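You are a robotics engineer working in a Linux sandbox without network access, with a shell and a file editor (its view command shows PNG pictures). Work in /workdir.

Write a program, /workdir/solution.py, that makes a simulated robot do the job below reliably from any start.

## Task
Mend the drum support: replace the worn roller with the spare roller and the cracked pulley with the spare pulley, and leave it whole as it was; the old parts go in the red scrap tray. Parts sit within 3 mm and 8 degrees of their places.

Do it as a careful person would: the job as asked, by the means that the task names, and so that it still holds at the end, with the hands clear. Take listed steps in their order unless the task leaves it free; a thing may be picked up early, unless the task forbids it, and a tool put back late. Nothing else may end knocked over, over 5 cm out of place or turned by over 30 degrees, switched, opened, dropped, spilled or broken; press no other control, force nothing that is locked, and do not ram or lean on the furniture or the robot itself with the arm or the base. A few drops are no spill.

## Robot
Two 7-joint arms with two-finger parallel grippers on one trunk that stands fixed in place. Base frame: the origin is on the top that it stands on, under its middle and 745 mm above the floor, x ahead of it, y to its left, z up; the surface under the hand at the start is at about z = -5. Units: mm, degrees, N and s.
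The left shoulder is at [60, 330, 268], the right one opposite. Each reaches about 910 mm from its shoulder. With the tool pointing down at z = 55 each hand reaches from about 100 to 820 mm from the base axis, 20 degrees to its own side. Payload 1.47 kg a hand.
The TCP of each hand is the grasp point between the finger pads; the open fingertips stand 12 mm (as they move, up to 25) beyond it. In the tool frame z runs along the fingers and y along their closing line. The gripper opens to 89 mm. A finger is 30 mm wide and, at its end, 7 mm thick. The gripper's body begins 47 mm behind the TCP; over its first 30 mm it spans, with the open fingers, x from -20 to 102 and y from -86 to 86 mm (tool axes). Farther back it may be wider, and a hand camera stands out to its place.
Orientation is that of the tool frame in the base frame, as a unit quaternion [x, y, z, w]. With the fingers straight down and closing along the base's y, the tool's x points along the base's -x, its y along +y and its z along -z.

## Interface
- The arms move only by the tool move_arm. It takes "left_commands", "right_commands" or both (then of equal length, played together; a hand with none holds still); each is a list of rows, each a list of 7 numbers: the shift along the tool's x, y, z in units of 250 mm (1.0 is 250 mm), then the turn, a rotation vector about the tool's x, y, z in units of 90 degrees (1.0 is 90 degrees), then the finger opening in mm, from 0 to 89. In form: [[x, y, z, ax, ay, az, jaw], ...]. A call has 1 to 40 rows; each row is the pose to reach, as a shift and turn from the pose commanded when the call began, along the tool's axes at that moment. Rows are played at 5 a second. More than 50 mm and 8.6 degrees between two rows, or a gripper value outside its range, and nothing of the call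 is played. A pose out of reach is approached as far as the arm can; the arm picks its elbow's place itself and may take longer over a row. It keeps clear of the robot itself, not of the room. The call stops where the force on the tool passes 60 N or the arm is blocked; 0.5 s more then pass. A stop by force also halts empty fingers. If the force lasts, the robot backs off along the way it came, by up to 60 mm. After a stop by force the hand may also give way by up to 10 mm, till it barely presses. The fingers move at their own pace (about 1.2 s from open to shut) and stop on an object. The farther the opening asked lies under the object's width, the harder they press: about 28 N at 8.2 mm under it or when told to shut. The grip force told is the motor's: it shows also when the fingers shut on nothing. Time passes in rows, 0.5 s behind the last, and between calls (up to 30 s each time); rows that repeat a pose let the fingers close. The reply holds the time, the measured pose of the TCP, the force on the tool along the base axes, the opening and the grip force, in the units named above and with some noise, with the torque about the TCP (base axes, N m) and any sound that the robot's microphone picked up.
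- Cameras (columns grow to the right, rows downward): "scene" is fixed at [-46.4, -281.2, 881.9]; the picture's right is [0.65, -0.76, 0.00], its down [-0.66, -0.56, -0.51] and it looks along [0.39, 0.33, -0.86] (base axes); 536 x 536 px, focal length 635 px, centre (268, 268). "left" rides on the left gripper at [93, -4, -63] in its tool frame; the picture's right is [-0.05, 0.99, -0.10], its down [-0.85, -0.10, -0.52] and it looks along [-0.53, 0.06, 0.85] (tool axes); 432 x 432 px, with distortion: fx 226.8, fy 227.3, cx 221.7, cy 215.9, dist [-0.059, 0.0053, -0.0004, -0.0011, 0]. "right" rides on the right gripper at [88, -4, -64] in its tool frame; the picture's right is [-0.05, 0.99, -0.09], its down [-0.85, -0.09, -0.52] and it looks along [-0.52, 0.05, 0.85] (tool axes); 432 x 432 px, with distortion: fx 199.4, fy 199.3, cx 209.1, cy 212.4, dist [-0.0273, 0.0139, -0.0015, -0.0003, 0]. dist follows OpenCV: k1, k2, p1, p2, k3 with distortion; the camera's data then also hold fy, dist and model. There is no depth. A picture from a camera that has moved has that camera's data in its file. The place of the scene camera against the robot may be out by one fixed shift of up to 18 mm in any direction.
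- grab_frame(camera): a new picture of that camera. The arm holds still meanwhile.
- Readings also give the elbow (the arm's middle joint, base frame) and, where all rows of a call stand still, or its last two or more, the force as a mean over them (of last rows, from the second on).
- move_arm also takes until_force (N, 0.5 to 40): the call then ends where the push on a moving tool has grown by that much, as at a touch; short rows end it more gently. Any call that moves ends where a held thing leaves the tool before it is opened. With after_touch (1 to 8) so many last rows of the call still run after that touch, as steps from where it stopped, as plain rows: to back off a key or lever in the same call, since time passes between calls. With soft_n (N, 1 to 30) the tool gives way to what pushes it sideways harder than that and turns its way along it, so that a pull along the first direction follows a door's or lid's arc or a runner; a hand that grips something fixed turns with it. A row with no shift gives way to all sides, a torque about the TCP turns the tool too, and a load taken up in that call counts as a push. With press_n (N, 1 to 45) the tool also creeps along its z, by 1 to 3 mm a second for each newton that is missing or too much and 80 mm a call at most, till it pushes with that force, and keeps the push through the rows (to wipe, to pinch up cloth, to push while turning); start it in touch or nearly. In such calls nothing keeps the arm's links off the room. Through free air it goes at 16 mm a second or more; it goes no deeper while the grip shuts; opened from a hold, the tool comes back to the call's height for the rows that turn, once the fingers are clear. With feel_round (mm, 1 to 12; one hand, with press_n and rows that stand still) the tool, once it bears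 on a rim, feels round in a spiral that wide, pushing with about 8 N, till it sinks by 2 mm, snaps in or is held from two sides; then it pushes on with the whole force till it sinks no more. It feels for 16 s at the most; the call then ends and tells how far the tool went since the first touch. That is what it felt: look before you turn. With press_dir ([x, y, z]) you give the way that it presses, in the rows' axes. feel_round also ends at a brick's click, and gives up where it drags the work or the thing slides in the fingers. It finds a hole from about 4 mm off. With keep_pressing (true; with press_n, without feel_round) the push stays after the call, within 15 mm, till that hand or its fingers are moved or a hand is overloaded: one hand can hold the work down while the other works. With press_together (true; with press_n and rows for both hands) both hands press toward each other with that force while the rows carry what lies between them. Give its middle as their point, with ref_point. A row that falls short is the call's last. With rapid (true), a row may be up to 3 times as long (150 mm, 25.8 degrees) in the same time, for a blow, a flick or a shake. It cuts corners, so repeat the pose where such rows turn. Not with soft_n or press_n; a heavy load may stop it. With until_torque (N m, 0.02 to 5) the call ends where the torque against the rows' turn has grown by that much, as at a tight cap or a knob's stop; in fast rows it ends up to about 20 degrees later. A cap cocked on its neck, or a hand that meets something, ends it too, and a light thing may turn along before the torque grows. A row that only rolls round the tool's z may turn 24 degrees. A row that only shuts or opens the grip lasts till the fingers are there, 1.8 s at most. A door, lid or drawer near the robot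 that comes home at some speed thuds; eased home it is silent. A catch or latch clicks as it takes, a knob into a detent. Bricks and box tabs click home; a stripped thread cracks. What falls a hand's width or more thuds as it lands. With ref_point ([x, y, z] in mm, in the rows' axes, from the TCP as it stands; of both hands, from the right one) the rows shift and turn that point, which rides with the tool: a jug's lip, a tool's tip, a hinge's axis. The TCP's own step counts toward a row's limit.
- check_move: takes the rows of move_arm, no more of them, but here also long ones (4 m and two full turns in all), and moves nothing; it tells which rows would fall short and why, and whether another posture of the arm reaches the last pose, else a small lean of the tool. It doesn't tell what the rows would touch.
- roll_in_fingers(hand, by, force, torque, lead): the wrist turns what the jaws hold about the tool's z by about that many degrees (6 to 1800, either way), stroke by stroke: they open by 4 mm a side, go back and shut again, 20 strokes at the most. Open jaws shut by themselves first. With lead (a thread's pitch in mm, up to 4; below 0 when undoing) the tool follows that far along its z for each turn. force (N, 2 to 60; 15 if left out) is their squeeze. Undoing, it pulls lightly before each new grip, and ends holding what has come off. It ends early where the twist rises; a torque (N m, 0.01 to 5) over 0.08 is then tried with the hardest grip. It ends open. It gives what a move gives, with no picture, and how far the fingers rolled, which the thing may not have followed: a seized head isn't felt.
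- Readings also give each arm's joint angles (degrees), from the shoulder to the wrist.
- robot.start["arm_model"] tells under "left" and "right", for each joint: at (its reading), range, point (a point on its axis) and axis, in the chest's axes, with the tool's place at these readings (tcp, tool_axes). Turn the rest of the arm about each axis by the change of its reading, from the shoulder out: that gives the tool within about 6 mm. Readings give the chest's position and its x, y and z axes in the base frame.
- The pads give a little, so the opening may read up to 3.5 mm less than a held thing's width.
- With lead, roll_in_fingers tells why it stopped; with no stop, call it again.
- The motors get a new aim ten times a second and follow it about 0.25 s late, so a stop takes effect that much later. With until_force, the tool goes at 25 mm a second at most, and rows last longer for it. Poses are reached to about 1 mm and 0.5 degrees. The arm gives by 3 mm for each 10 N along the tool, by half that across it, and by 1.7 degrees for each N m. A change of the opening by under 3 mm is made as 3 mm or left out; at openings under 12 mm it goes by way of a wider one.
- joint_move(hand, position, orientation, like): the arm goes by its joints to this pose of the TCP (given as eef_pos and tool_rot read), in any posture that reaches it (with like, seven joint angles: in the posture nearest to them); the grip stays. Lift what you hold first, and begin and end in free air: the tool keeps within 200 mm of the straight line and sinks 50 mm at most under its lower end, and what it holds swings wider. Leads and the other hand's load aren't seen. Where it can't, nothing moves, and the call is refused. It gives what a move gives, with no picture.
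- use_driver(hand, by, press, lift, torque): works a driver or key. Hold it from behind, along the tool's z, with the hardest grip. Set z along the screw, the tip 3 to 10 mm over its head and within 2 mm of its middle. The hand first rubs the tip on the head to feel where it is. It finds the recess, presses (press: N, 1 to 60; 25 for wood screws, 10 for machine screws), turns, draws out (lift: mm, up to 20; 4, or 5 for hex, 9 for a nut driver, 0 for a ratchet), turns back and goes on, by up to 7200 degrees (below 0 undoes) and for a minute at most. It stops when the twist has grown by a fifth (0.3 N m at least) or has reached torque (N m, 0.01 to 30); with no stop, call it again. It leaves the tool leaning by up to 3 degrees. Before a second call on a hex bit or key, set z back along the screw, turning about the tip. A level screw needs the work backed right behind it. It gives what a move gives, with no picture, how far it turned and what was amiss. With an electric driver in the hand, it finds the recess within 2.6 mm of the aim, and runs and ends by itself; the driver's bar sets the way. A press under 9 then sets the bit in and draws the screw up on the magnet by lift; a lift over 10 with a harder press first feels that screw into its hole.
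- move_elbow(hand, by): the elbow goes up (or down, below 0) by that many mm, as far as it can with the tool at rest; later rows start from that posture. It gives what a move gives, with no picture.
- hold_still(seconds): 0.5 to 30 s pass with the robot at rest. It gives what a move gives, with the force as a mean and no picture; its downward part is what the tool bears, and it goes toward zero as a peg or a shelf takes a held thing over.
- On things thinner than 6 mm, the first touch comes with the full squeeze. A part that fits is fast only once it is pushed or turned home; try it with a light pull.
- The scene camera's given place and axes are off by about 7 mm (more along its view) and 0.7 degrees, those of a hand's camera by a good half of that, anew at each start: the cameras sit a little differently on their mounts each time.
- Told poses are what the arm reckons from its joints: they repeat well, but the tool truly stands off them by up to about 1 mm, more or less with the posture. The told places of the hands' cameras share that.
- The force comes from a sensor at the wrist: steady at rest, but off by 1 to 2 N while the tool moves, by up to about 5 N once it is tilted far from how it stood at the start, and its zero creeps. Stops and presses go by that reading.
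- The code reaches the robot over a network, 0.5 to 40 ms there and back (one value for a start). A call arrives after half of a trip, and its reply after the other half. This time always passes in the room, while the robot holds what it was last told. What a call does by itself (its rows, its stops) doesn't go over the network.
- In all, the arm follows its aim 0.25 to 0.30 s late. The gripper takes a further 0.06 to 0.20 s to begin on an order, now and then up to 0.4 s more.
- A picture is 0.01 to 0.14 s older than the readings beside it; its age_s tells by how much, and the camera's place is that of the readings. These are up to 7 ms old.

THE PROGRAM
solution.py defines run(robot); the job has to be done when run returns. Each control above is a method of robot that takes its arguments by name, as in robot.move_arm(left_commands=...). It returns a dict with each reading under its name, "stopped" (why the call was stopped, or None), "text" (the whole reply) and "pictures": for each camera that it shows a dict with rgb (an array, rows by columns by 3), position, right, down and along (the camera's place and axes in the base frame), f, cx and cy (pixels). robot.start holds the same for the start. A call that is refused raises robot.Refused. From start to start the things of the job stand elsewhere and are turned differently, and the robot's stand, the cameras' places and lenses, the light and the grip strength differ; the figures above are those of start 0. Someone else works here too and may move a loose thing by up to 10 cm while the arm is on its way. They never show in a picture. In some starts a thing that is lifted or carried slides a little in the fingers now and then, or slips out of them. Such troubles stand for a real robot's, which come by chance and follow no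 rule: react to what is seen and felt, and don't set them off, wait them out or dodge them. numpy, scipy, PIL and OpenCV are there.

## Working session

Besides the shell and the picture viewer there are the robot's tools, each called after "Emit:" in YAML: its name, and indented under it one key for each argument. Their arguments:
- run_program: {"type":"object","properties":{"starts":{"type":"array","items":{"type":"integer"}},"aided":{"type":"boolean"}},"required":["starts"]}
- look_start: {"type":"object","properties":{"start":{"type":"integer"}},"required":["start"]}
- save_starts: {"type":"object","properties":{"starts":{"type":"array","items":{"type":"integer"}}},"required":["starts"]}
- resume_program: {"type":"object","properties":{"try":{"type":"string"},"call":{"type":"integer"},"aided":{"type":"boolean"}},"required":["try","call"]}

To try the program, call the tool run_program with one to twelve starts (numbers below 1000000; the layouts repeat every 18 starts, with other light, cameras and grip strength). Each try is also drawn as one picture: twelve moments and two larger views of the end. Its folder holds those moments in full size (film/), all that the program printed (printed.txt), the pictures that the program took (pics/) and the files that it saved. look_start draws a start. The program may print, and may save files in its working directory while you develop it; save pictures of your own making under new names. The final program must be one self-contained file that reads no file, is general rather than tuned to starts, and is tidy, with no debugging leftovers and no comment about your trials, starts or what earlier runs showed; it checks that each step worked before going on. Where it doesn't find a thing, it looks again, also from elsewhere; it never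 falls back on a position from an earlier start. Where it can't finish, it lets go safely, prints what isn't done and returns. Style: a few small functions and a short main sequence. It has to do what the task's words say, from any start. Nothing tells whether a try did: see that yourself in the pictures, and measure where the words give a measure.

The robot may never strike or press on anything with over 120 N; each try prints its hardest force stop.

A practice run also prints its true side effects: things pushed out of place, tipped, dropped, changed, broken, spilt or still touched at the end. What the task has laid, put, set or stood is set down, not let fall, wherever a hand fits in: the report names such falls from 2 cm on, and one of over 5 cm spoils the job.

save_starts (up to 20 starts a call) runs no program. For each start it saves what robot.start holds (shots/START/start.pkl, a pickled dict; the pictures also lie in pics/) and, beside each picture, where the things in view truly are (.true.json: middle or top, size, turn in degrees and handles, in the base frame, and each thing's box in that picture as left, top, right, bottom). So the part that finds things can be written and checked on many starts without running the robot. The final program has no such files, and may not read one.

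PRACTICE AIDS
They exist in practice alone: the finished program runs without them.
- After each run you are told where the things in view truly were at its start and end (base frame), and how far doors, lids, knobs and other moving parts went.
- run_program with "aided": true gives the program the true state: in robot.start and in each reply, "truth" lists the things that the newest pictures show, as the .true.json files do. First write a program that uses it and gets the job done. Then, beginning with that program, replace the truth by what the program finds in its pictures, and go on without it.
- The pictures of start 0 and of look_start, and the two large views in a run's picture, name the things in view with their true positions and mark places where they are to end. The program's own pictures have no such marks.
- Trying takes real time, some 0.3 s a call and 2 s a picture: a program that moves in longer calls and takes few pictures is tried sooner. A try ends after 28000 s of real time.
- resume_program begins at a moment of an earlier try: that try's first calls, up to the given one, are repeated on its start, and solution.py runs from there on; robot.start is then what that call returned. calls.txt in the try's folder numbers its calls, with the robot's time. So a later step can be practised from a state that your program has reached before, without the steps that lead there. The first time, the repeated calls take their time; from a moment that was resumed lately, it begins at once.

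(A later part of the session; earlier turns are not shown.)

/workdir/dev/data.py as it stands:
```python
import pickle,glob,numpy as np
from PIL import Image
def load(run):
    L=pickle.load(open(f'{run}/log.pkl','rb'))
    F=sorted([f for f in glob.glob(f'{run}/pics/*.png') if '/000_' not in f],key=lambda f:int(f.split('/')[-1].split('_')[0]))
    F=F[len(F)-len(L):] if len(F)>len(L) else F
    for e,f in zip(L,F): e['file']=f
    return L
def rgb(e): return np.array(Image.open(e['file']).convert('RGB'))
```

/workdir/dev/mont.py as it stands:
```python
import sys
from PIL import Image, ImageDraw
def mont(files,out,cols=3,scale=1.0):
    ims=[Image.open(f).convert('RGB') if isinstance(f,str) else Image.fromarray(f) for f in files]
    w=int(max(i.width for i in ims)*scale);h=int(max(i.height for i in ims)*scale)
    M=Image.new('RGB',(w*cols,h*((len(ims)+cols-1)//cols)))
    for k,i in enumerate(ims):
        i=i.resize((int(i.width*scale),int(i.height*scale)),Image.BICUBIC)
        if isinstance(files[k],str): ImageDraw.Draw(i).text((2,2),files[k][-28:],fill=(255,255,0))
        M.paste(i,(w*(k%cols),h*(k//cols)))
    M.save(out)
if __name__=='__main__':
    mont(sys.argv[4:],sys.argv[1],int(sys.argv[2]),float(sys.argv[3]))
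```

View /workdir/tmp/m.png

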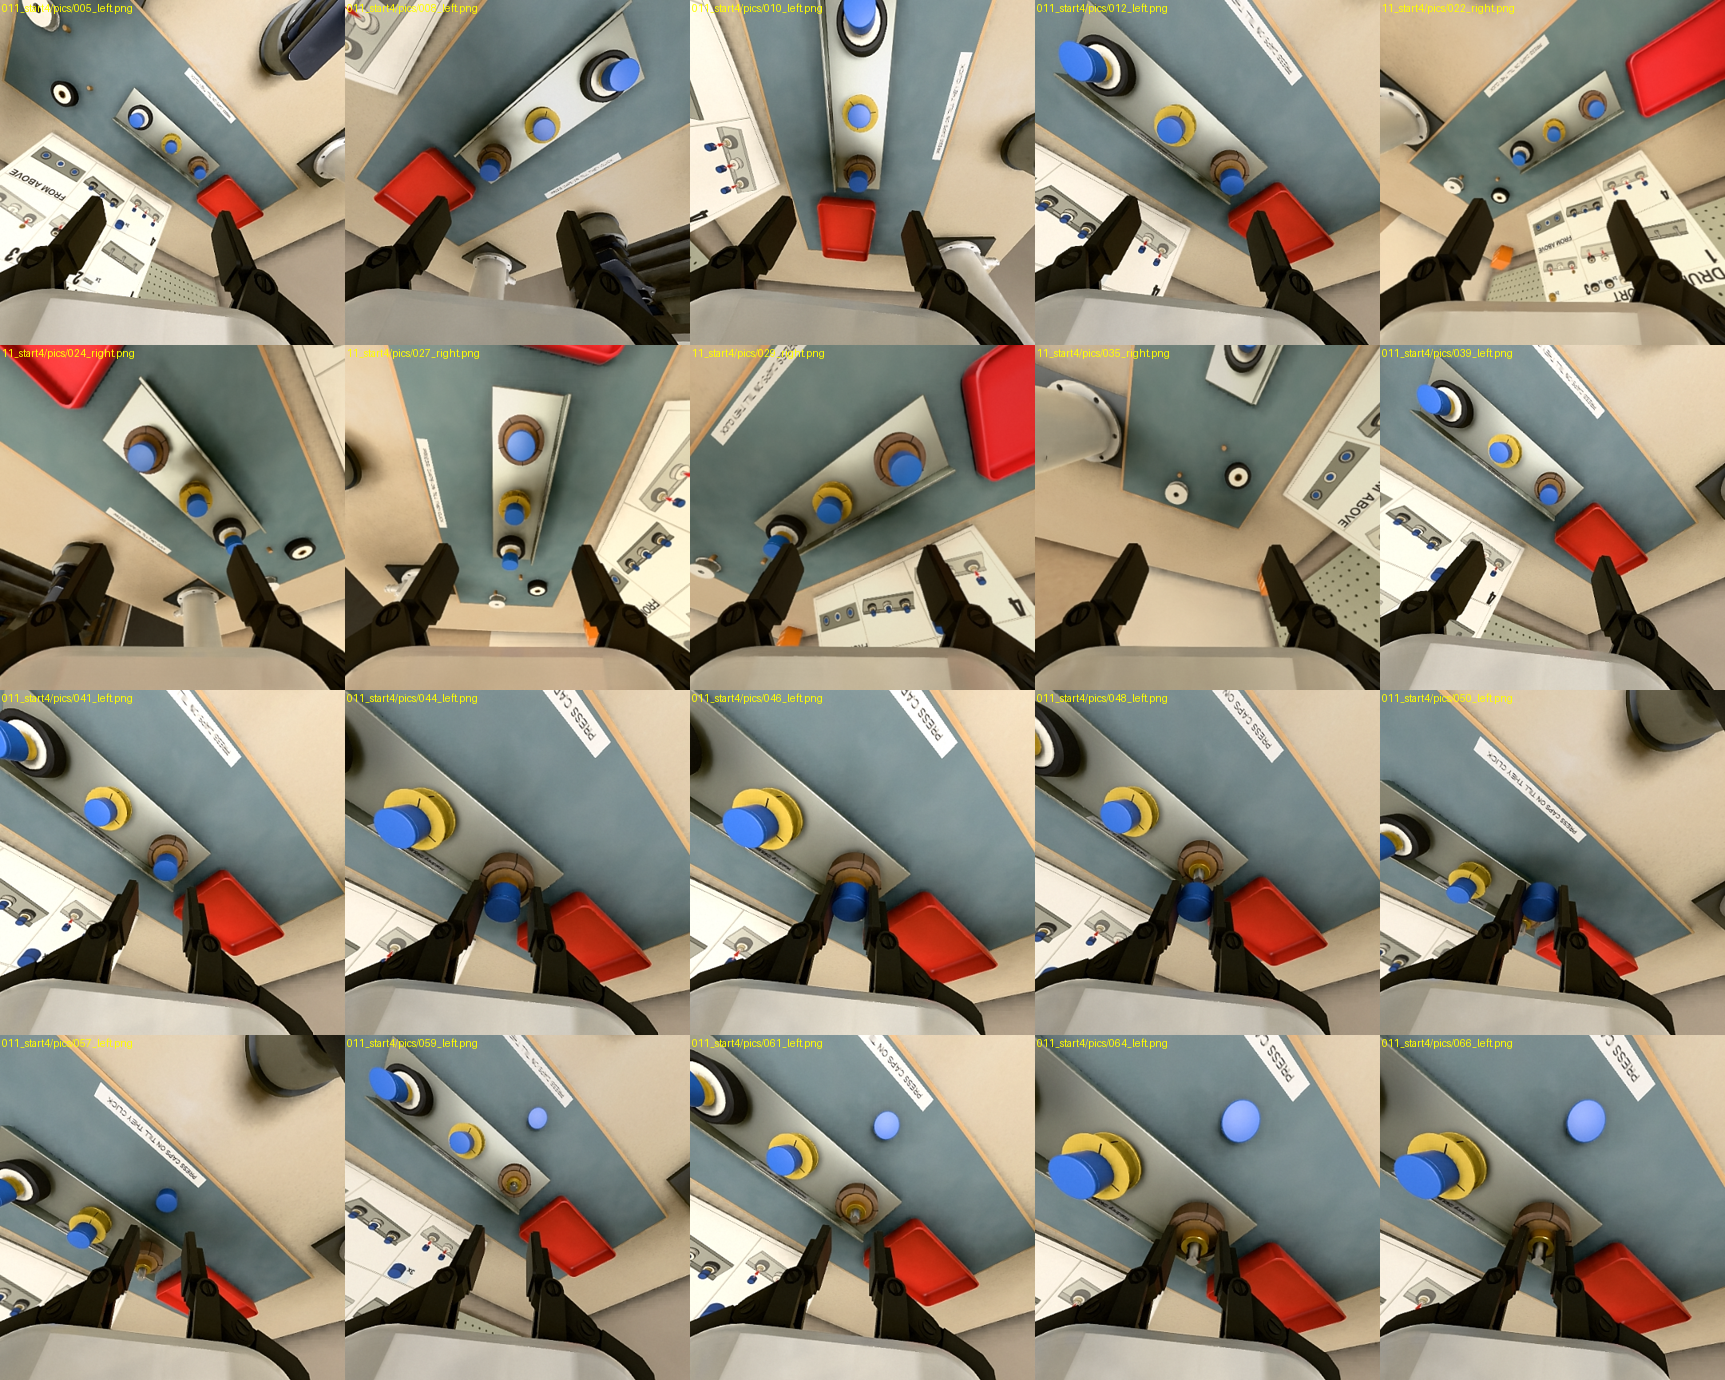

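```bash
cd /workdir && python3 - <<'E'
import sys; sys.path.insert(0,'dev')
from data import *
from mont import mont
L=load('runs/011_start4')
mont([L[i]['file'] for i in (20,22,27,28,30,42,45,46,47,48,50,52,53,55,56,58,60,62,63,68)],'tmp/m.png',5,0.9)
E
```

```text
(no output)
```

View /workdir/tmp/m.png

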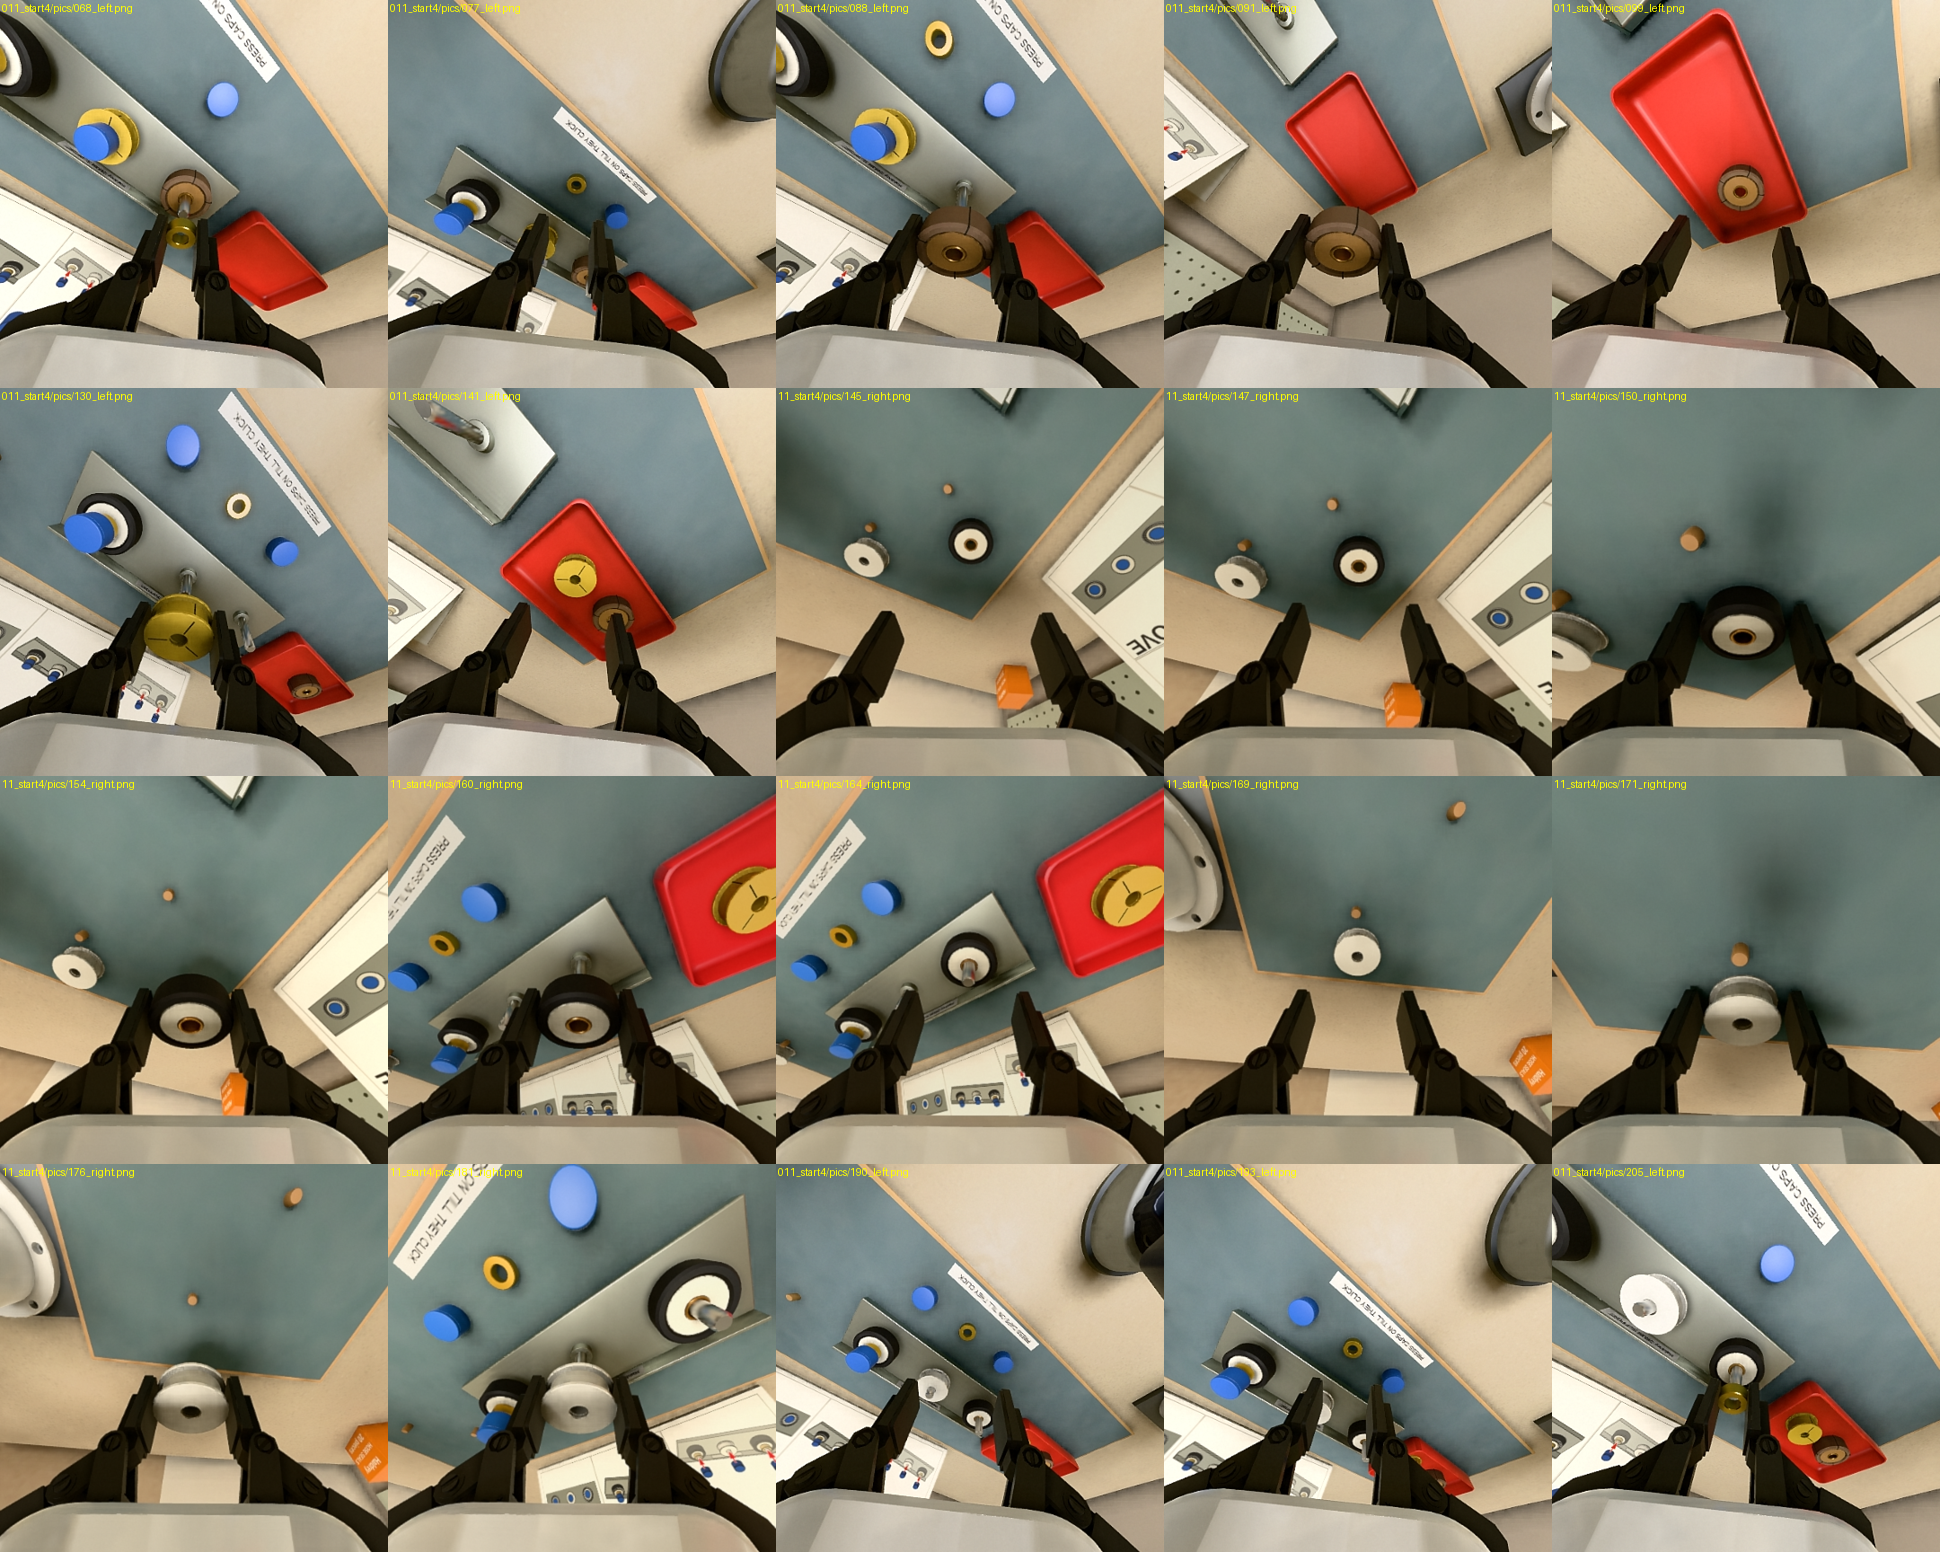

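```bash
cd /workdir && python3 - <<'E'
import pickle,numpy as np
s=pickle.load(open('shots/0/start.pkl','rb'))
print(s.keys())
for k,v in s['arm_model'].items():
    print(k)
    if isinstance(v,dict):
        for kk,vv in v.items():
            if isinstance(vv,list) and isinstance(vv[0],dict):
                for j in vv: print('   ',j)
            else: print('  ',kk,vv)
    else: print(v)
E
ls runs/012_*; ls runs/012_start3/film
```

```text
dict_keys(['stopped', 'text', 'clock', 'left_eef_pos', 'left_tool_rot', 'left_force', 'left_moment', 'left_finger_gap', 'left_gripper_force', 'left_joint angles', 'left_elbow', 'right_eef_pos', 'right_tool_rot', 'right_force', 'right_moment', 'right_finger_gap', 'right_gripper_force', 'right_joint angles', 'right_elbow', 'chest position', 'chest axes', 'pictures', 'arm_model'])
left
   at [71.94, -28.12, -44.07, 128.78, -19.91, 73.26, -142.53]
   range [[-175.0, 175.0], [-116.0, 118.0], [-175.0, 175.0], [-3.0, 181.0], [-175.0, 175.0], [-95.0, 178.0], [-175.0, 175.0]]
   point [[60.0, 330.0, 0.0], [60.0, 330.0, 0.0], [17.2, 461.3, 258.5], [62.2, 441.0, 276.2], [355.4, 249.9, 247.2], [355.4, 249.9, 247.2], [415.6, 203.6, 150.1]]
   axis [[0.0, 0.0, -1.0], [0.9507, 0.31, 0.0], [0.1461, -0.448, -0.882], [0.4929, 0.806, -0.3278], [-0.7602, 0.5822, 0.2884], [0.6075, 0.7943, -0.0019], [0.0015, 0.0012, 1.0]]
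   slides [False, False, False, False, False, False, False]
   tcp [415.4, 203.4, 0.3]
   tool_axes [[-1.0, -0.001, 0.0015], [-0.001, 1.0, -0.0012], [-0.0015, -0.0012, -1.0]]
right
   at [66.55, -14.01, -37.35, 121.93, -9.05, 69.55, -146.76]
   range [[-175.0, 175.0], [-116.0, 118.0], [-175.0, 175.0], [-3.0, 181.0], [-175.0, 175.0], [-95.0, 178.0], [-175.0, 175.0]]
   point [[60.0, -330.0, 0.0], [60.0, -330.0, 0.0], [31.8, -395.1, 284.3], [77.1, -370.6, 294.4], [374.6, -190.4, 246.3], [374.6, -190.4, 246.3], [438.2, -148.8, 149.3]]
   axis [[0.0, 0.0, 1.0], [-0.9174, 0.398, 0.0], [-0.0963, -0.2221, 0.9703], [-0.4949, 0.8564, 0.1469], [0.7839, 0.513, -0.3498], [-0.5477, 0.8367, -0.0004], [-0.0001, -0.0006, -1.0]]
   slides [False, False, False, False, False, False, False]
   tcp [438.2, -148.9, -0.5]
   tool_axes [[-1.0, 0.0004, 0.0001], [0.0004, 1.0, -0.0006], [-0.0001, -0.0006, -1.0]]
runs/012_start18:
calls.txt
film
film.png
pics
printed.txt
solution.py

runs/012_start19:
calls.txt
film
film.png
pics
printed.txt
solution.py

runs/012_start3:
calls.txt
film
film.png
pics
printed.txt
solution.py

runs/012_start8:
calls.txt
film
film.png
pics
printed.txt
solution.py
00_0s.png
01_7s.png
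02_19s.png
03_24s.png
04_31s.png
05_37s.png
06_48s.png
07_55s.png
08_60s.png
09_67s.png
10_78s.png
11_82s.png
```

View /workdir/runs/012_start18/film.png

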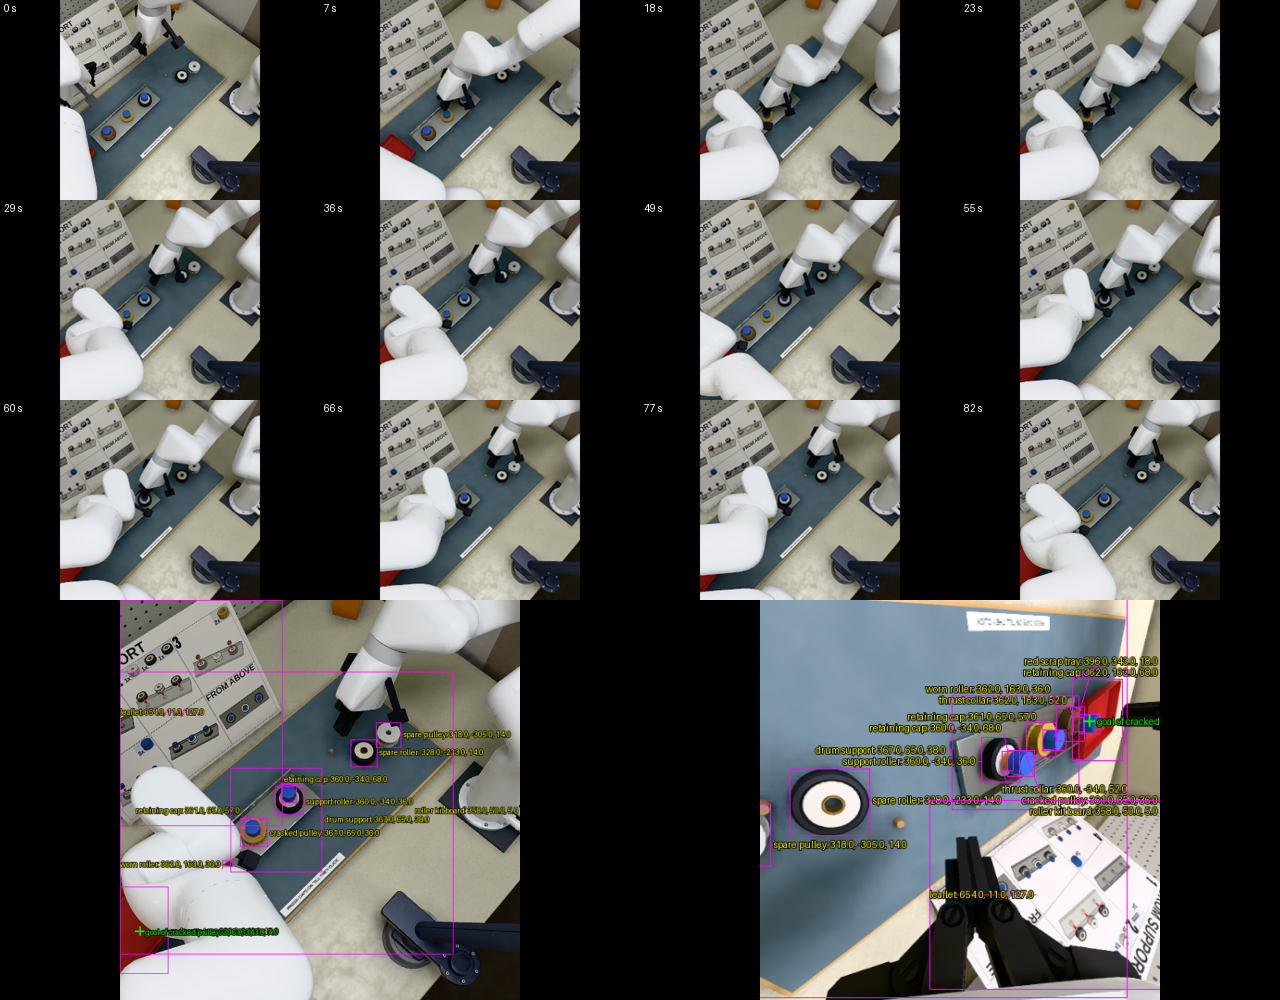

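```bash
cd /workdir && cat runs/012_start18/printed.txt | head -20; head -30 runs/012_start18/calls.txt
```

```text
hold [ 0.79  0.04 -2.29] [ -8.  -10.   29.7] [-20.7, 23.4, 70.9, 143.1, 41.2, 3.2, -167.2] [201.2, -330.1, 529.9]
! 25.9 left [361.5 163.1  90.4] ['heard: pop']
pull [(0.5, -11.4), (0.5, -11.2), (5.5, -0.1)] [-7.1, -9.1, 30.7]
! 42.2 left [360.1 163.4 102.3] ['heard: snap']
press 36 -1.8 [ 0.4  1.3 33.9]
hold [-0.21  0.74 -2.48] [-10.5 -10.   30.4] [-64.7, 28.6, 96.6, 157.0, 14.9, 7.9, -156.5] [165.1, -430.1, 527.9]
! 62.9 left [359.7  64.2  78.5] ['heard: pop']
pull [(0.2, -9.4), (0.2, -9.4), (4.5, -0.1)] [-8.8, -7.0, 28.7]
! 79.1 left [359.2  64.6  91.1] ['heard: snap']
press 36 -2.1 [-1.6  0.7 34.4]
1 2.1 s joint_move
2 4.1 s joint_move
3 6.8 s move_arm
4 8.2 s move_arm
5 10.4 s move_arm
6 12.2 s move_arm
7 14.3 s move_arm
8 17.0 s move_arm
9 17.8 s move_arm
10 19.1 s move_arm
11 19.9 s move_arm
12 20.6 s move_arm
13 21.3 s move_arm
14 22.1 s move_arm
15 22.8 s move_arm
16 23.5 s move_arm
17 24.3 s move_arm
18 25.0 s move_arm
19 25.9 s move_arm
20 26.6 s move_arm
21 27.7 s move_arm
22 29.3 s move_arm
23 31.4 s move_arm
24 33.1 s move_arm
25 33.9 s move_arm
26 35.6 s move_arm
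27 37.0 s move_arm
28 38.7 s move_arm
29 40.5 s move_arm
30 42.2 s move_arm
```

```bash
cd /workdir
cat > dev/vis.py <<'E'
import numpy as np, cv2
from collections import namedtuple
from itertools import product
from scipy.optimize import least_squares
from scipy.spatial.transform import Rotation as Rot
UP=np.array([0.,0.,1.])
Kind=namedtuple('Kind','name radius height rims')
CAP=Kind('cap',15,20,[(15,0),(15,20)])
COLLAR=Kind('collar',12.5,11,[(12.5,0),(6.2,0),(12.5,11)])
ROLLER=Kind('roller',29,22,[(19.5,0),(8.5,0),(6,0),(28.5,0),(28.5,21)])
PULLEY=Kind('pulley',26,22,[(26,0),(6,0),(26,22)])
KIND={'retaining cap':CAP,'thrust collar':COLLAR,'worn roller':ROLLER,'spare roller':ROLLER,'support roller':ROLLER,'cracked pulley':PULLEY,'spare pulley':PULLEY}
def unit(v): return v/np.maximum(np.linalg.norm(v,axis=-1,keepdims=True),1e-9)
class View:
    def __init__(s,pic,mount=np.zeros(6)):
        s.pic=pic; s.mount(mount)
        rgb=cv2.GaussianBlur(np.asarray(pic['rgb'],np.float32)/255,(0,0),0.8)
        s.rgb=rgb
        s.lab=lab=cv2.cvtColor(rgb,cv2.COLOR_RGB2Lab)
        gx,gy=cv2.Scharr(lab,-1,1,0)/32,cv2.Scharr(lab,-1,0,1)/32
        xx,yy,xy=(gx*gx).sum(2),(gy*gy).sum(2),(gx*gy).sum(2)
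        s.edges=np.dstack([xx-yy,2*xy])/(cv2.GaussianBlur(cv2.dilate(xx+yy,np.ones((3,3))),(0,0),.7)+1.0)[...,None]
    def mount(s,m):
        ax=np.array([s.pic[k] for k in ('right','down','along')],float)
        s.eye=s.pic['position']+m[:3]@ax
        s.axes=Rot.from_rotvec(m[3:],degrees=True).as_matrix()@ax
    def project(s,P):
        p=s.pic; c=(P-s.eye)@s.axes.T
        x,y=np.moveaxis(np.clip(c[...,:2]/np.maximum(c[...,2:],1),-2,2),-1,0)
        k1,k2,p1,p2,k3=p.get('dist',[0]*5); r=x*x+y*y; q=np.minimum(r,4); g=1+q*(k1+q*(k2+q*k3))
        return np.stack([p['cx']+p['f']*(x*g+2*p1*x*y+p2*(r+2*x*x)),p['cy']+p.get('fy',p['f'])*(y*g+p1*(r+2*y*y)+2*p2*x*y)],-1)
    def sample(s,img,P):
        return cv2.remap(img,s.project(P).astype(np.float32),None,cv2.INTER_LINEAR)
def outline(kind,scale,top,axis,eye):
    to=eye-top; flat=to-axis*(to@axis); e1=unit(flat); e2=np.cross(axis,e1); d=np.linalg.norm(flat)
    a=np.radians(np.arange(0,360,10))[:,None]; out=np.cos(a)*e1+np.sin(a)*e2
    P,T=[],[]
    for r,depth in np.array(kind.rims)*scale:
        o=out[(out@to>r)|(depth==0)]
        P.append(top-axis*depth+r*o);T.append(np.cross(axis,o))
    r=kind.radius*scale
    if d>2*r:
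        for sg in (1,-1):
            o=r*(e1*r/d+sg*e2*np.sqrt(1-(r/d)**2))
            z=np.arange(3,kind.height-1,3)[:,None]*scale
            P.append(top+o-axis*z);T.append(axis+0*z)
    return np.vstack(P),np.vstack(T)
def fit(views,parts,scale,pivot,moves,reach,fine=.1):
    """parts: (kind, top, axis); moves: rows of twists (6)"""
    moves=np.array(moves,float); grid=np.array(list(product(np.linspace(-1,1,9),repeat=len(moves))))@moves
    best=np.zeros(6)
    while reach>fine:
        tw=best+grid*reach; R=Rot.from_rotvec(tw[:,3:],degrees=True).as_matrix(); tot=0;n=0
        for v in views:
            P,T=map(np.vstack,zip(*[outline(k,scale,t,a,v.eye) for k,t,a in parts]))
            Q=(P-pivot)@R.transpose(0,2,1)+(pivot+tw[:,:3])[:,None]
            m=len(tw)//2
            tx,ty=unit(v.project(Q[m]+T@R[m].T*.1)-v.project(Q[m])).T
            tot=tot+(v.sample(v.edges,Q)*np.c_[ty*ty-tx*tx,-2*tx*ty]).sum(2).clip(0).sum(1);n+=len(P)
        best=tw[tot.argmax()];reach/=3
    return best,tot.max()/n
XY=np.eye(6)[:2];XYZ=np.eye(6)[:3]
def caps(q,z):
    x,y,a,s=q; u=np.array([np.cos(np.radians(a)),np.sin(np.radians(a)),0])
    return np.array([[x,y,z]+s*(k*100*u+abs(k)*11*UP) for k in (-1,0,1)])
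def calibrate(views,q,z):
    m=np.zeros(6)
    for reach in (10,3):
        seen=[]
        for v in views:
            for k,c in enumerate(caps(q,z)):
                if reach>5:
                    g=np.stack(np.meshgrid(np.arange(-30,31),np.arange(-30,31),[-10]),-1)[:,:,0]
                    l=v.sample(v.lab,c+g);b=(l[...,1]-l[...,2]);b=b>(b.max()+np.median(b))/2-8
                    c=c+g[b].mean(0)*[1,1,0]
                t,sc=fit([v],[(CAP,c,UP)],q[3],c,XY,4)
                if sc>.45: seen.append((v,k,v.project(c+t[:3]-10*UP),sc))
        def res(x):
            for v in views:v.mount(x[4:])
            return np.r_[np.concatenate([v.project(caps(x[:4],z)[k]-10*UP)-uv for v,k,uv,_ in seen])/.4,x[4:]/[4,4,4,.5,.5,.5]]
        r=least_squares(res,np.r_[q,m],loss='soft_l1');q,m=r.x[:4],r.x[4:];res(r.x)
    return q,m,r.fun[:-6]*.4,[s[3] for s in seen]
E
cat > dev/tcal.py <<'E'
import sys,time,pickle; sys.path.insert(0,'dev')
from data import *
from vis import *
np.set_printoptions(suppress=True,precision=2,linewidth=200)
RUNS=[f'runs/011_start{i}' for i in (18,20,4,5,6,9,10,13,15,16)]+['runs/008_start3','runs/007_start1','runs/007_start2']
out={}
for run in RUNS:
    L=load(run)
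    T={}
    for e in L[:8]:
        for t in e['truth']:T.setdefault(t['name'],np.array(t['centre']))
    w,p,g=T['worn roller'],T['cracked pulley'],T['support roller'];s=L[0]['s'];zb=L[0]['zb']
    qt=np.r_[((w+p+g)/3)[:2],np.degrees(np.arctan2(*(w-g)[1::-1])),s]
    z=[e for e in L if 'touch' in e][0]['touch'][2]-24.3
    for side in ('left','right'):
        E=[e for e in L if e['tag']=='cal' and e['side']==side]
        t0=time.time();V=[View(dict(e['pic'],rgb=rgb(e))) for e in E]
        q,m,r,sc=calibrate(V,qt+[3,-3,1,.02],z+.5)
        print(run[-7:],side[0],'dq',q-qt,'ds %.3f'%(q[3]-s),'m',m,'rms %.2f'%np.sqrt((r**2).mean()),len(sc),'sc %.2f %.2f'%(min(sc),max(sc)),'dz %.1f'%(E[-1]['touch'][2]-24.3-zb-64*s),'%.1fs'%(time.time()-t0))
        out[run,side]=m
pickle.dump(out,open('tmp/mounts.pkl','wb'))
E
python3 dev/tcal.py
```

```text
Traceback (most recent call last):
  File "/workdir/dev/tcal.py", line 11, in <module>
    for t in e['truth']:T.setdefault(t['name'],np.array(t['centre']))
                                                        ~^^^^^^^^^^
KeyError: 'centre'
```

```bash
cd /workdir && sed -i "s/for t in e\['truth'\]:T.setdefault(t\['name'\],np.array(t\['centre'\]))/for t in e['truth']:T.setdefault(t['name'],np.array(t.get('centre')))/" dev/tcal.py && python3 dev/tcal.py
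```

```text
start18 l dq [-0.    0.38 -0.1  -0.02] ds -0.017 m [ 0.13  1.93 -2.14  0.38 -0.09 -0.05] rms 0.13 7 sc 0.60 0.79 dz 0.4 0.3s
start18 r dq [-0.39  0.22 -0.32  0.  ] ds 0.003 m [-3.07  1.96  2.86 -0.01 -0.19 -0.14] rms 0.17 9 sc 0.50 0.89 dz 0.0 0.2s
start20 l dq [ 0.23  0.19  0.44 -0.  ] ds -0.001 m [ 2.01 -2.75 -1.85  0.32 -0.11 -0.  ] rms 0.09 8 sc 0.49 0.87 dz -0.3 0.2s
start20 r dq [-0.3  -0.13  0.07 -0.  ] ds -0.003 m [-0.6   1.77  0.12  0.16 -0.05 -0.04] rms 0.12 9 sc 0.46 0.86 dz -0.2 0.2s
_start4 l dq [ 0.81 -1.63 -0.44  0.02] ds 0.016 m [-0.76 -2.17 -3.3  -0.01  0.25  0.17] rms 0.12 9 sc 0.61 0.86 dz -0.1 0.2s
_start4 r dq [ 0.68 -1.34  0.52  0.02] ds 0.023 m [ 3.68  0.18  0.44  0.02 -0.21 -0.1 ] rms 0.10 8 sc 0.45 0.89 dz -0.2 0.2s
_start5 l dq [ 0.73 -1.3  -0.02  0.02] ds 0.022 m [-1.4  -0.86  0.96  0.26  0.07 -0.01] rms 0.11 6 sc 0.74 0.86 dz -0.6 0.2s
_start5 r dq [ 0.55 -1.13 -0.21  0.02] ds 0.020 m [-0.26 -1.06  3.13  0.13  0.01  0.02] rms 0.11 9 sc 0.59 0.87 dz -0.4 0.2s
_start6 l dq [ 0.88 -1.96  0.04  0.03] ds 0.031 m [-0.61 -5.81  1.26  0.12 -0.08 -0.08] rms 0.11 7 sc 0.77 0.85 dz 0.0 0.2s
_start6 r dq [ 0.14  1.89 -0.45 -0.05] ds -0.048 m [-1.02  4.47 -1.62 -0.07  0.08  0.04] rms 0.20 8 sc 0.65 0.88 dz -0.5 0.2s
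_start9 l dq [ 0.32  0.12  0.09 -0.01] ds -0.006 m [ 2.04 -1.68 -3.48  0.61  0.23  0.14] rms 0.12 8 sc 0.52 0.84 dz 0.6 0.2s
_start9 r dq [-0.87  0.52 -0.12  0.01] ds 0.006 m [ 5.11  4.7   0.58  0.47 -0.2  -0.05] rms 0.06 8 sc 0.50 0.91 dz 0.4 0.2s
start10 l dq [-2.08  1.37 -0.32 -0.01] ds -0.014 m [ 0.64  1.54  6.69  0.24 -0.22 -0.2 ] rms 0.28 8 sc 0.72 0.88 dz 0.3 0.2s
start10 r dq [ 0.34 -0.7  -0.09  0.  ] ds 0.003 m [-1.24  1.78 -1.06 -0.01  0.27  0.13] rms 0.08 9 sc 0.46 0.87 dz 0.2 0.2s
start13 l dq [-0.51  0.8  -0.15 -0.01] ds -0.009 m [ 1.78  2.78 -3.97  0.65  0.01  0.07] rms 0.18 8 sc 0.46 0.82 dz -0.1 0.3s
start13 r dq [-0.51  0.17 -0.17  0.  ] ds 0.003 m [-2.6   0.35  0.01  0.08  0.02 -0.08] rms 0.10 8 sc 0.54 0.86 dz -0.3 0.2s
start15 l dq [-0.34  0.2  -0.2  -0.  ] ds -0.005 m [ 0.93  2.25 -3.66  0.34  0.19  0.12] rms 0.11 8 sc 0.56 0.85 dz -0.1 0.2s
start15 r dq [ 0.07 -0.79  0.1   0.  ] ds 0.005 m [-3.2  -0.72  0.87 -0.18 -0.2  -0.13] rms 0.16 9 sc 0.52 0.87 dz -0.0 0.2s
start16 l dq [ 0.21 -0.8  -0.04  0.  ] ds 0.004 m [ 2.63 -0.11 -2.61  0.37  0.01  0.03] rms 0.14 8 sc 0.64 0.88 dz 0.3 0.2s
start16 r dq [ 0.19 -1.9  -0.4   0.02] ds 0.019 m [-0.02 -1.44  2.47  0.42 -0.26 -0.14] rms 0.16 9 sc 0.46 0.86 dz 0.2 0.2s
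_start3 l dq [ 0.32  0.1   0.03 -0.01] ds -0.009 m [ 1.25 -0.66  8.81  0.2  -0.12  0.  ] rms 0.09 7 sc 0.60 0.85 dz -0.2 0.2s
_start3 r dq [ 0.46  0.12 -0.02 -0.01] ds -0.012 m [-0.65  0.63 -0.04  0.01 -0.14 -0.02] rms 0.13 9 sc 0.55 0.87 dz -0.1 0.2s
_start1 l dq [ 0.28  0.65 -0.23 -0.01] ds -0.009 m [ 1.35 -3.23 -6.76 -0.28 -0.05 -0.38] rms 0.16 9 sc 0.65 0.86 dz -0.5 0.3s
_start1 r dq [ 0.08 -0.34 -0.03  0.01] ds 0.006 m [ -2.87   1.98 -11.84   0.03   0.11  -0.23] rms 0.15 9 sc 0.50 0.79 dz -0.8 0.2s
_start2 l dq [-0.77 -0.12 -0.24  0.  ] ds 0.001 m [ 3.58  0.06  1.28  0.47 -0.05  0.14] rms 0.10 9 sc 0.62 0.94 dz -0.7 0.2s
_start2 r dq [0.01 0.26 0.02 0.  ] ds 0.002 m [-4.05  0.02  9.8  -0.02  0.1   0.03] rms 0.09 9 sc 0.69 0.87 dz -0.2 0.2s
```

```bash
cd /workdir && sed -i "s/E=\[e for e in L if e\['tag'\]=='cal' and/E=[e for e in L if e['tag'] in('cal','survey') and/" dev/tcal.py && python3 dev/tcal.py
```

```text
start18 l dq [ 0.36 -0.13  0.16 -0.01] ds -0.009 m [-0.3   2.65 -3.34  0.14 -0.22  0.14] rms 0.17 10 sc 0.60 0.82 dz 0.4 0.4s
start18 r dq [-0.31  0.33 -0.23 -0.  ] ds -0.002 m [-3.5   2.14  3.41 -0.05 -0.33 -0.08] rms 0.15 12 sc 0.50 0.89 dz 0.0 0.3s
start20 l dq [ 0.41  0.28  0.61 -0.  ] ds -0.004 m [ 1.59 -2.39 -1.5   0.2  -0.23  0.1 ] rms 0.13 11 sc 0.49 0.87 dz -0.3 0.3s
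start20 r dq [-0.18 -0.25  0.12 -0.  ] ds -0.001 m [-1.02  2.11 -0.42  0.1  -0.2  -0.01] rms 0.10 12 sc 0.47 0.86 dz -0.2 0.3s
_start4 l dq [ 1.38 -1.42  0.12  0.01] ds 0.008 m [-1.85 -2.08 -1.82 -0.12 -0.09  0.61] rms 0.15 12 sc 0.61 0.86 dz -0.1 0.3s
_start4 r dq [ 0.63 -0.05  0.47 -0.  ] ds -0.001 m [ 4.38 -0.55  4.71 -0.05  0.05  0.01] rms 0.09 11 sc 0.45 0.89 dz -0.2 0.3s
_start5 l dq [ 0.48 -0.58  0.1   0.  ] ds 0.003 m [-3.14 -2.14  4.09  0.45 -0.51 -0.19] rms 0.15 9 sc 0.75 0.85 dz -0.6 0.2s
_start5 r dq [ 0.25 -0.1  -0.16  0.  ] ds 0.000 m [ 0.25 -1.03  6.65  0.01  0.13  0.12] rms 0.09 12 sc 0.59 0.87 dz -0.4 0.3s
_start6 l dq [ 1.01 -0.55  0.1   0.  ] ds 0.003 m [-0.77 -6.39  5.92  0.19 -0.03  0.  ] rms 0.12 10 sc 0.68 0.84 dz 0.0 0.3s
_start6 r dq [-0.17 -0.24 -0.53 -0.01] ds -0.007 m [-2.26  4.17 -9.03  0.3  -0.31 -0.18] rms 0.16 11 sc 0.63 0.87 dz -0.5 0.3s
_start9 l dq [ 0.5   0.16  0.27 -0.01] ds -0.008 m [ 1.74 -1.25 -2.91  0.42  0.12  0.29] rms 0.16 11 sc 0.53 0.84 dz 0.6 0.3s
_start9 r dq [-1.01  0.75 -0.19  0.  ] ds 0.001 m [ 5.15  4.45  1.45  0.52 -0.18 -0.13] rms 0.07 11 sc 0.50 0.91 dz 0.4 0.3s
start10 l dq [-1.96  0.93 -0.3  -0.01] ds -0.006 m [ 0.32  2.11  5.54  0.05 -0.31 -0.23] rms 0.27 11 sc 0.69 0.88 dz 0.3 0.3s
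start10 r dq [ 0.13 -0.55 -0.19 -0.  ] ds -0.002 m [-1.35  1.55 -0.16  0.06  0.28  0.02] rms 0.11 12 sc 0.47 0.87 dz 0.2 0.3s
start13 l dq [-0.05  0.59  0.19 -0.01] ds -0.007 m [ 0.67  3.61 -4.26  0.37 -0.33  0.24] rms 0.19 11 sc 0.47 0.82 dz -0.1 0.3s
start13 r dq [-0.75  0.43 -0.25 -0.  ] ds -0.005 m [-2.76  0.16  1.7   0.13 -0.   -0.17] rms 0.11 11 sc 0.54 0.86 dz -0.3 0.3s
start15 l dq [-0.1  -0.11  0.08 -0.  ] ds -0.000 m [ 0.3   2.34 -4.33  0.33 -0.01  0.32] rms 0.14 11 sc 0.56 0.84 dz -0.1 0.3s
start15 r dq [ 0.22 -0.38  0.25 -0.  ] ds -0.003 m [-3.42 -0.13  1.96 -0.37 -0.29  0.02] rms 0.14 12 sc 0.52 0.87 dz -0.0 0.2s
start16 l dq [ 0.42 -0.43  0.2  -0.  ] ds -0.004 m [ 2.25  0.44 -1.03  0.15 -0.1   0.21] rms 0.21 11 sc 0.63 0.88 dz 0.3 0.3s
start16 r dq [-0.14 -0.8  -0.45 -0.  ] ds -0.002 m [ 0.46 -1.86  5.76  0.36 -0.12 -0.13] rms 0.14 12 sc 0.46 0.87 dz 0.2 0.3s
_start3 l dq [ 0.09 -0.27 -0.17 -0.  ] ds -0.002 m [ 1.27 -1.31  7.6   0.56 -0.04 -0.2 ] rms 0.10 10 sc 0.60 0.85 dz -0.2 0.2s
_start3 r dq [ 0.54 -0.15  0.11 -0.01] ds -0.005 m [-1.27  0.82 -1.49  0.05 -0.39  0.02] rms 0.14 12 sc 0.55 0.88 dz -0.1 0.3s
_start1 l dq [ 0.69  0.4   0.06 -0.  ] ds -0.001 m [ 0.85 -2.68 -7.92 -0.41 -0.29 -0.16] rms 0.17 12 sc 0.65 0.87 dz -0.5 0.4s
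_start1 r dq [ 0.08 -0.09  0.01 -0.  ] ds -0.000 m [ -2.78   1.92 -10.28  -0.02   0.13  -0.2 ] rms 0.16 12 sc 0.50 0.81 dz -0.8 0.3s
_start2 l dq [-0.79 -0.03 -0.26 -0.  ] ds -0.001 m [3.85 0.09 1.88 0.43 0.05 0.16] rms 0.10 12 sc 0.62 0.94 dz -0.7 0.3s
_start2 r dq [0.05 0.36 0.08 0.  ] ds 0.001 m [-4.31  0.02  9.85 -0.01 -0.01  0.03] rms 0.09 12 sc 0.69 0.87 dz -0.2 0.3s
```

```bash
cd /workdir && cat > dev/trims.py <<'E'
import sys,time,pickle; sys.path.insert(0,'dev')
from data import *
from vis import *
import matplotlib; matplotlib.use('Agg'); import matplotlib.pyplot as plt
M=pickle.load(open('tmp/mounts.pkl','rb'))
acc={};cols={}
RS=np.arange(3,33,.25);DS=np.arange(-4,27,.5)
a=np.radians(np.arange(0,360,10))[:,None]; O=np.cos(a)*[1,0,0]+np.sin(a)*[0,1,0]
for run in sorted({r for r,_ in M}):
    L=load(run)
    for e in L:
        if e['tag'].split()[0] not in('find','hover','left','cal','spares','survey'):continue
        v=View(dict(e['pic'],rgb=rgb(e)),M[run,e['side']]);s=e['s'];zb=e['zb']
        for t in e['truth']:
            if t['name'] not in KIND or t['tilt']>2:continue
            k=KIND[t['name']];c=np.array(t['centre']);foot=(c[2]-zb)/s-k.height/2
            lv=np.array([-8.5,0,3,21.5,43.7,55]);foot=lv[abs(lv-foot).argmin()]
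            top=np.r_[c[:2],zb+(foot+k.height)*s]
            if any(np.hypot(*(np.array(o['centre'])-c)[:2])<5 and o['centre'][2]>c[2] for o in e['truth'] if o['name'] in KIND):continue
            uv=v.project(top)
            if not(40<uv[0]<390 and 40<uv[1]<215):continue
            tw,sc=fit([v],[(k,top,UP)],s,top,XY,1.5);top=top+tw[:3]
            ring=v.sample(v.rgb,top+(np.arange(0,40)[:,None,None]*s)*O)
            cols.setdefault(t['name'],[]).append((run,e['file'],foot,sc,np.linalg.norm(v.eye-top),np.median(ring,1)))
            if np.linalg.norm(v.eye-top)>215:continue
            P=top+s*(RS[None,:,None,None]*O-DS[:,None,None,None]*UP);T=np.cross(UP,O)
            tt=unit(v.project(P+.1*T)-v.project(P));tx,ty=tt[...,0],tt[...,1]
            E=v.sample(v.edges,P.reshape(-1,36,3)).reshape(len(DS),len(RS),36,2)
            S=(E[...,0]*(ty*ty-tx*tx)-2*tx*ty*E[...,1]).clip(0)
            to=v.eye-top
            if np.hypot(*to[:2])<60:continue
            near=O@unit(to*[1,1,0])>.3
            acc.setdefault(t['name'],[]).append(np.stack([S[...,near].mean(-1),S[...,~near].mean(-1)]))
pickle.dump(cols,open('tmp/cols.pkl','wb'))
f,ax=plt.subplots(3,4,figsize=(18,13));ax=ax.ravel()
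for i,(n,A) in enumerate(acc.items()):
    for j in (0,1):
        ax[2*i+j].imshow(np.mean(A,0)[j],extent=[RS[0]-.125,RS[-1]+.125,DS[-1]+.25,DS[0]-.25],vmin=0,vmax=1,cmap='turbo');ax[2*i+j].set_title(f'{n} {["near","far"][j]} {len(A)}');ax[2*i+j].grid(alpha=.4)
plt.tight_layout();plt.savefig('tmp/m.png',dpi=80)
E
python3 -c "import matplotlib" && time python3 dev/trims.py
```

```text
Traceback (most recent call last):
  File "<string>", line 1, in <module>
    import matplotlib
ModuleNotFoundError: No module named 'matplotlib'
```

```bash
cd /workdir && python3 - <<'E'
s=open('dev/trims.py').read()
s=s.replace("import matplotlib; matplotlib.use('Agg'); import matplotlib.pyplot as plt","from mont import mont")
s=s[:s.index('f,ax=plt')]+'''ims=[]
for i,(n,A) in enumerate(acc.items()):
    for j in (0,1):
        im=cv2.applyColorMap(cv2.resize((np.mean(A,0)[j]*255).astype(np.uint8),None,fx=4,fy=6,interpolation=0),cv2.COLORMAP_TURBO)[...,::-1].copy()
        for r in range(5,33,5): x=int((r-3)*16+2);cv2.line(im,(x,0),(x,400),(255,255,255));cv2.putText(im,str(r),(x+2,365),0,.45,(255,255,255))
        for d in range(0,27,5): y=int((d+4)*12+3);cv2.line(im,(0,y),(500,y),(255,255,255));cv2.putText(im,str(d),(2,y-2),0,.45,(255,255,255))
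        cv2.putText(im,f'{n} {["near","far"][j]} {len(A)}',(40,14),0,.55,(255,255,255));ims.append(im)
mont(ims,'tmp/m.png',4,.9)
'''
open('dev/trims.py','w').write(s)
E
time python3 dev/trims.py
```

```text
real	0m42.511s
user	0m39.588s
sys	0m3.407s
```

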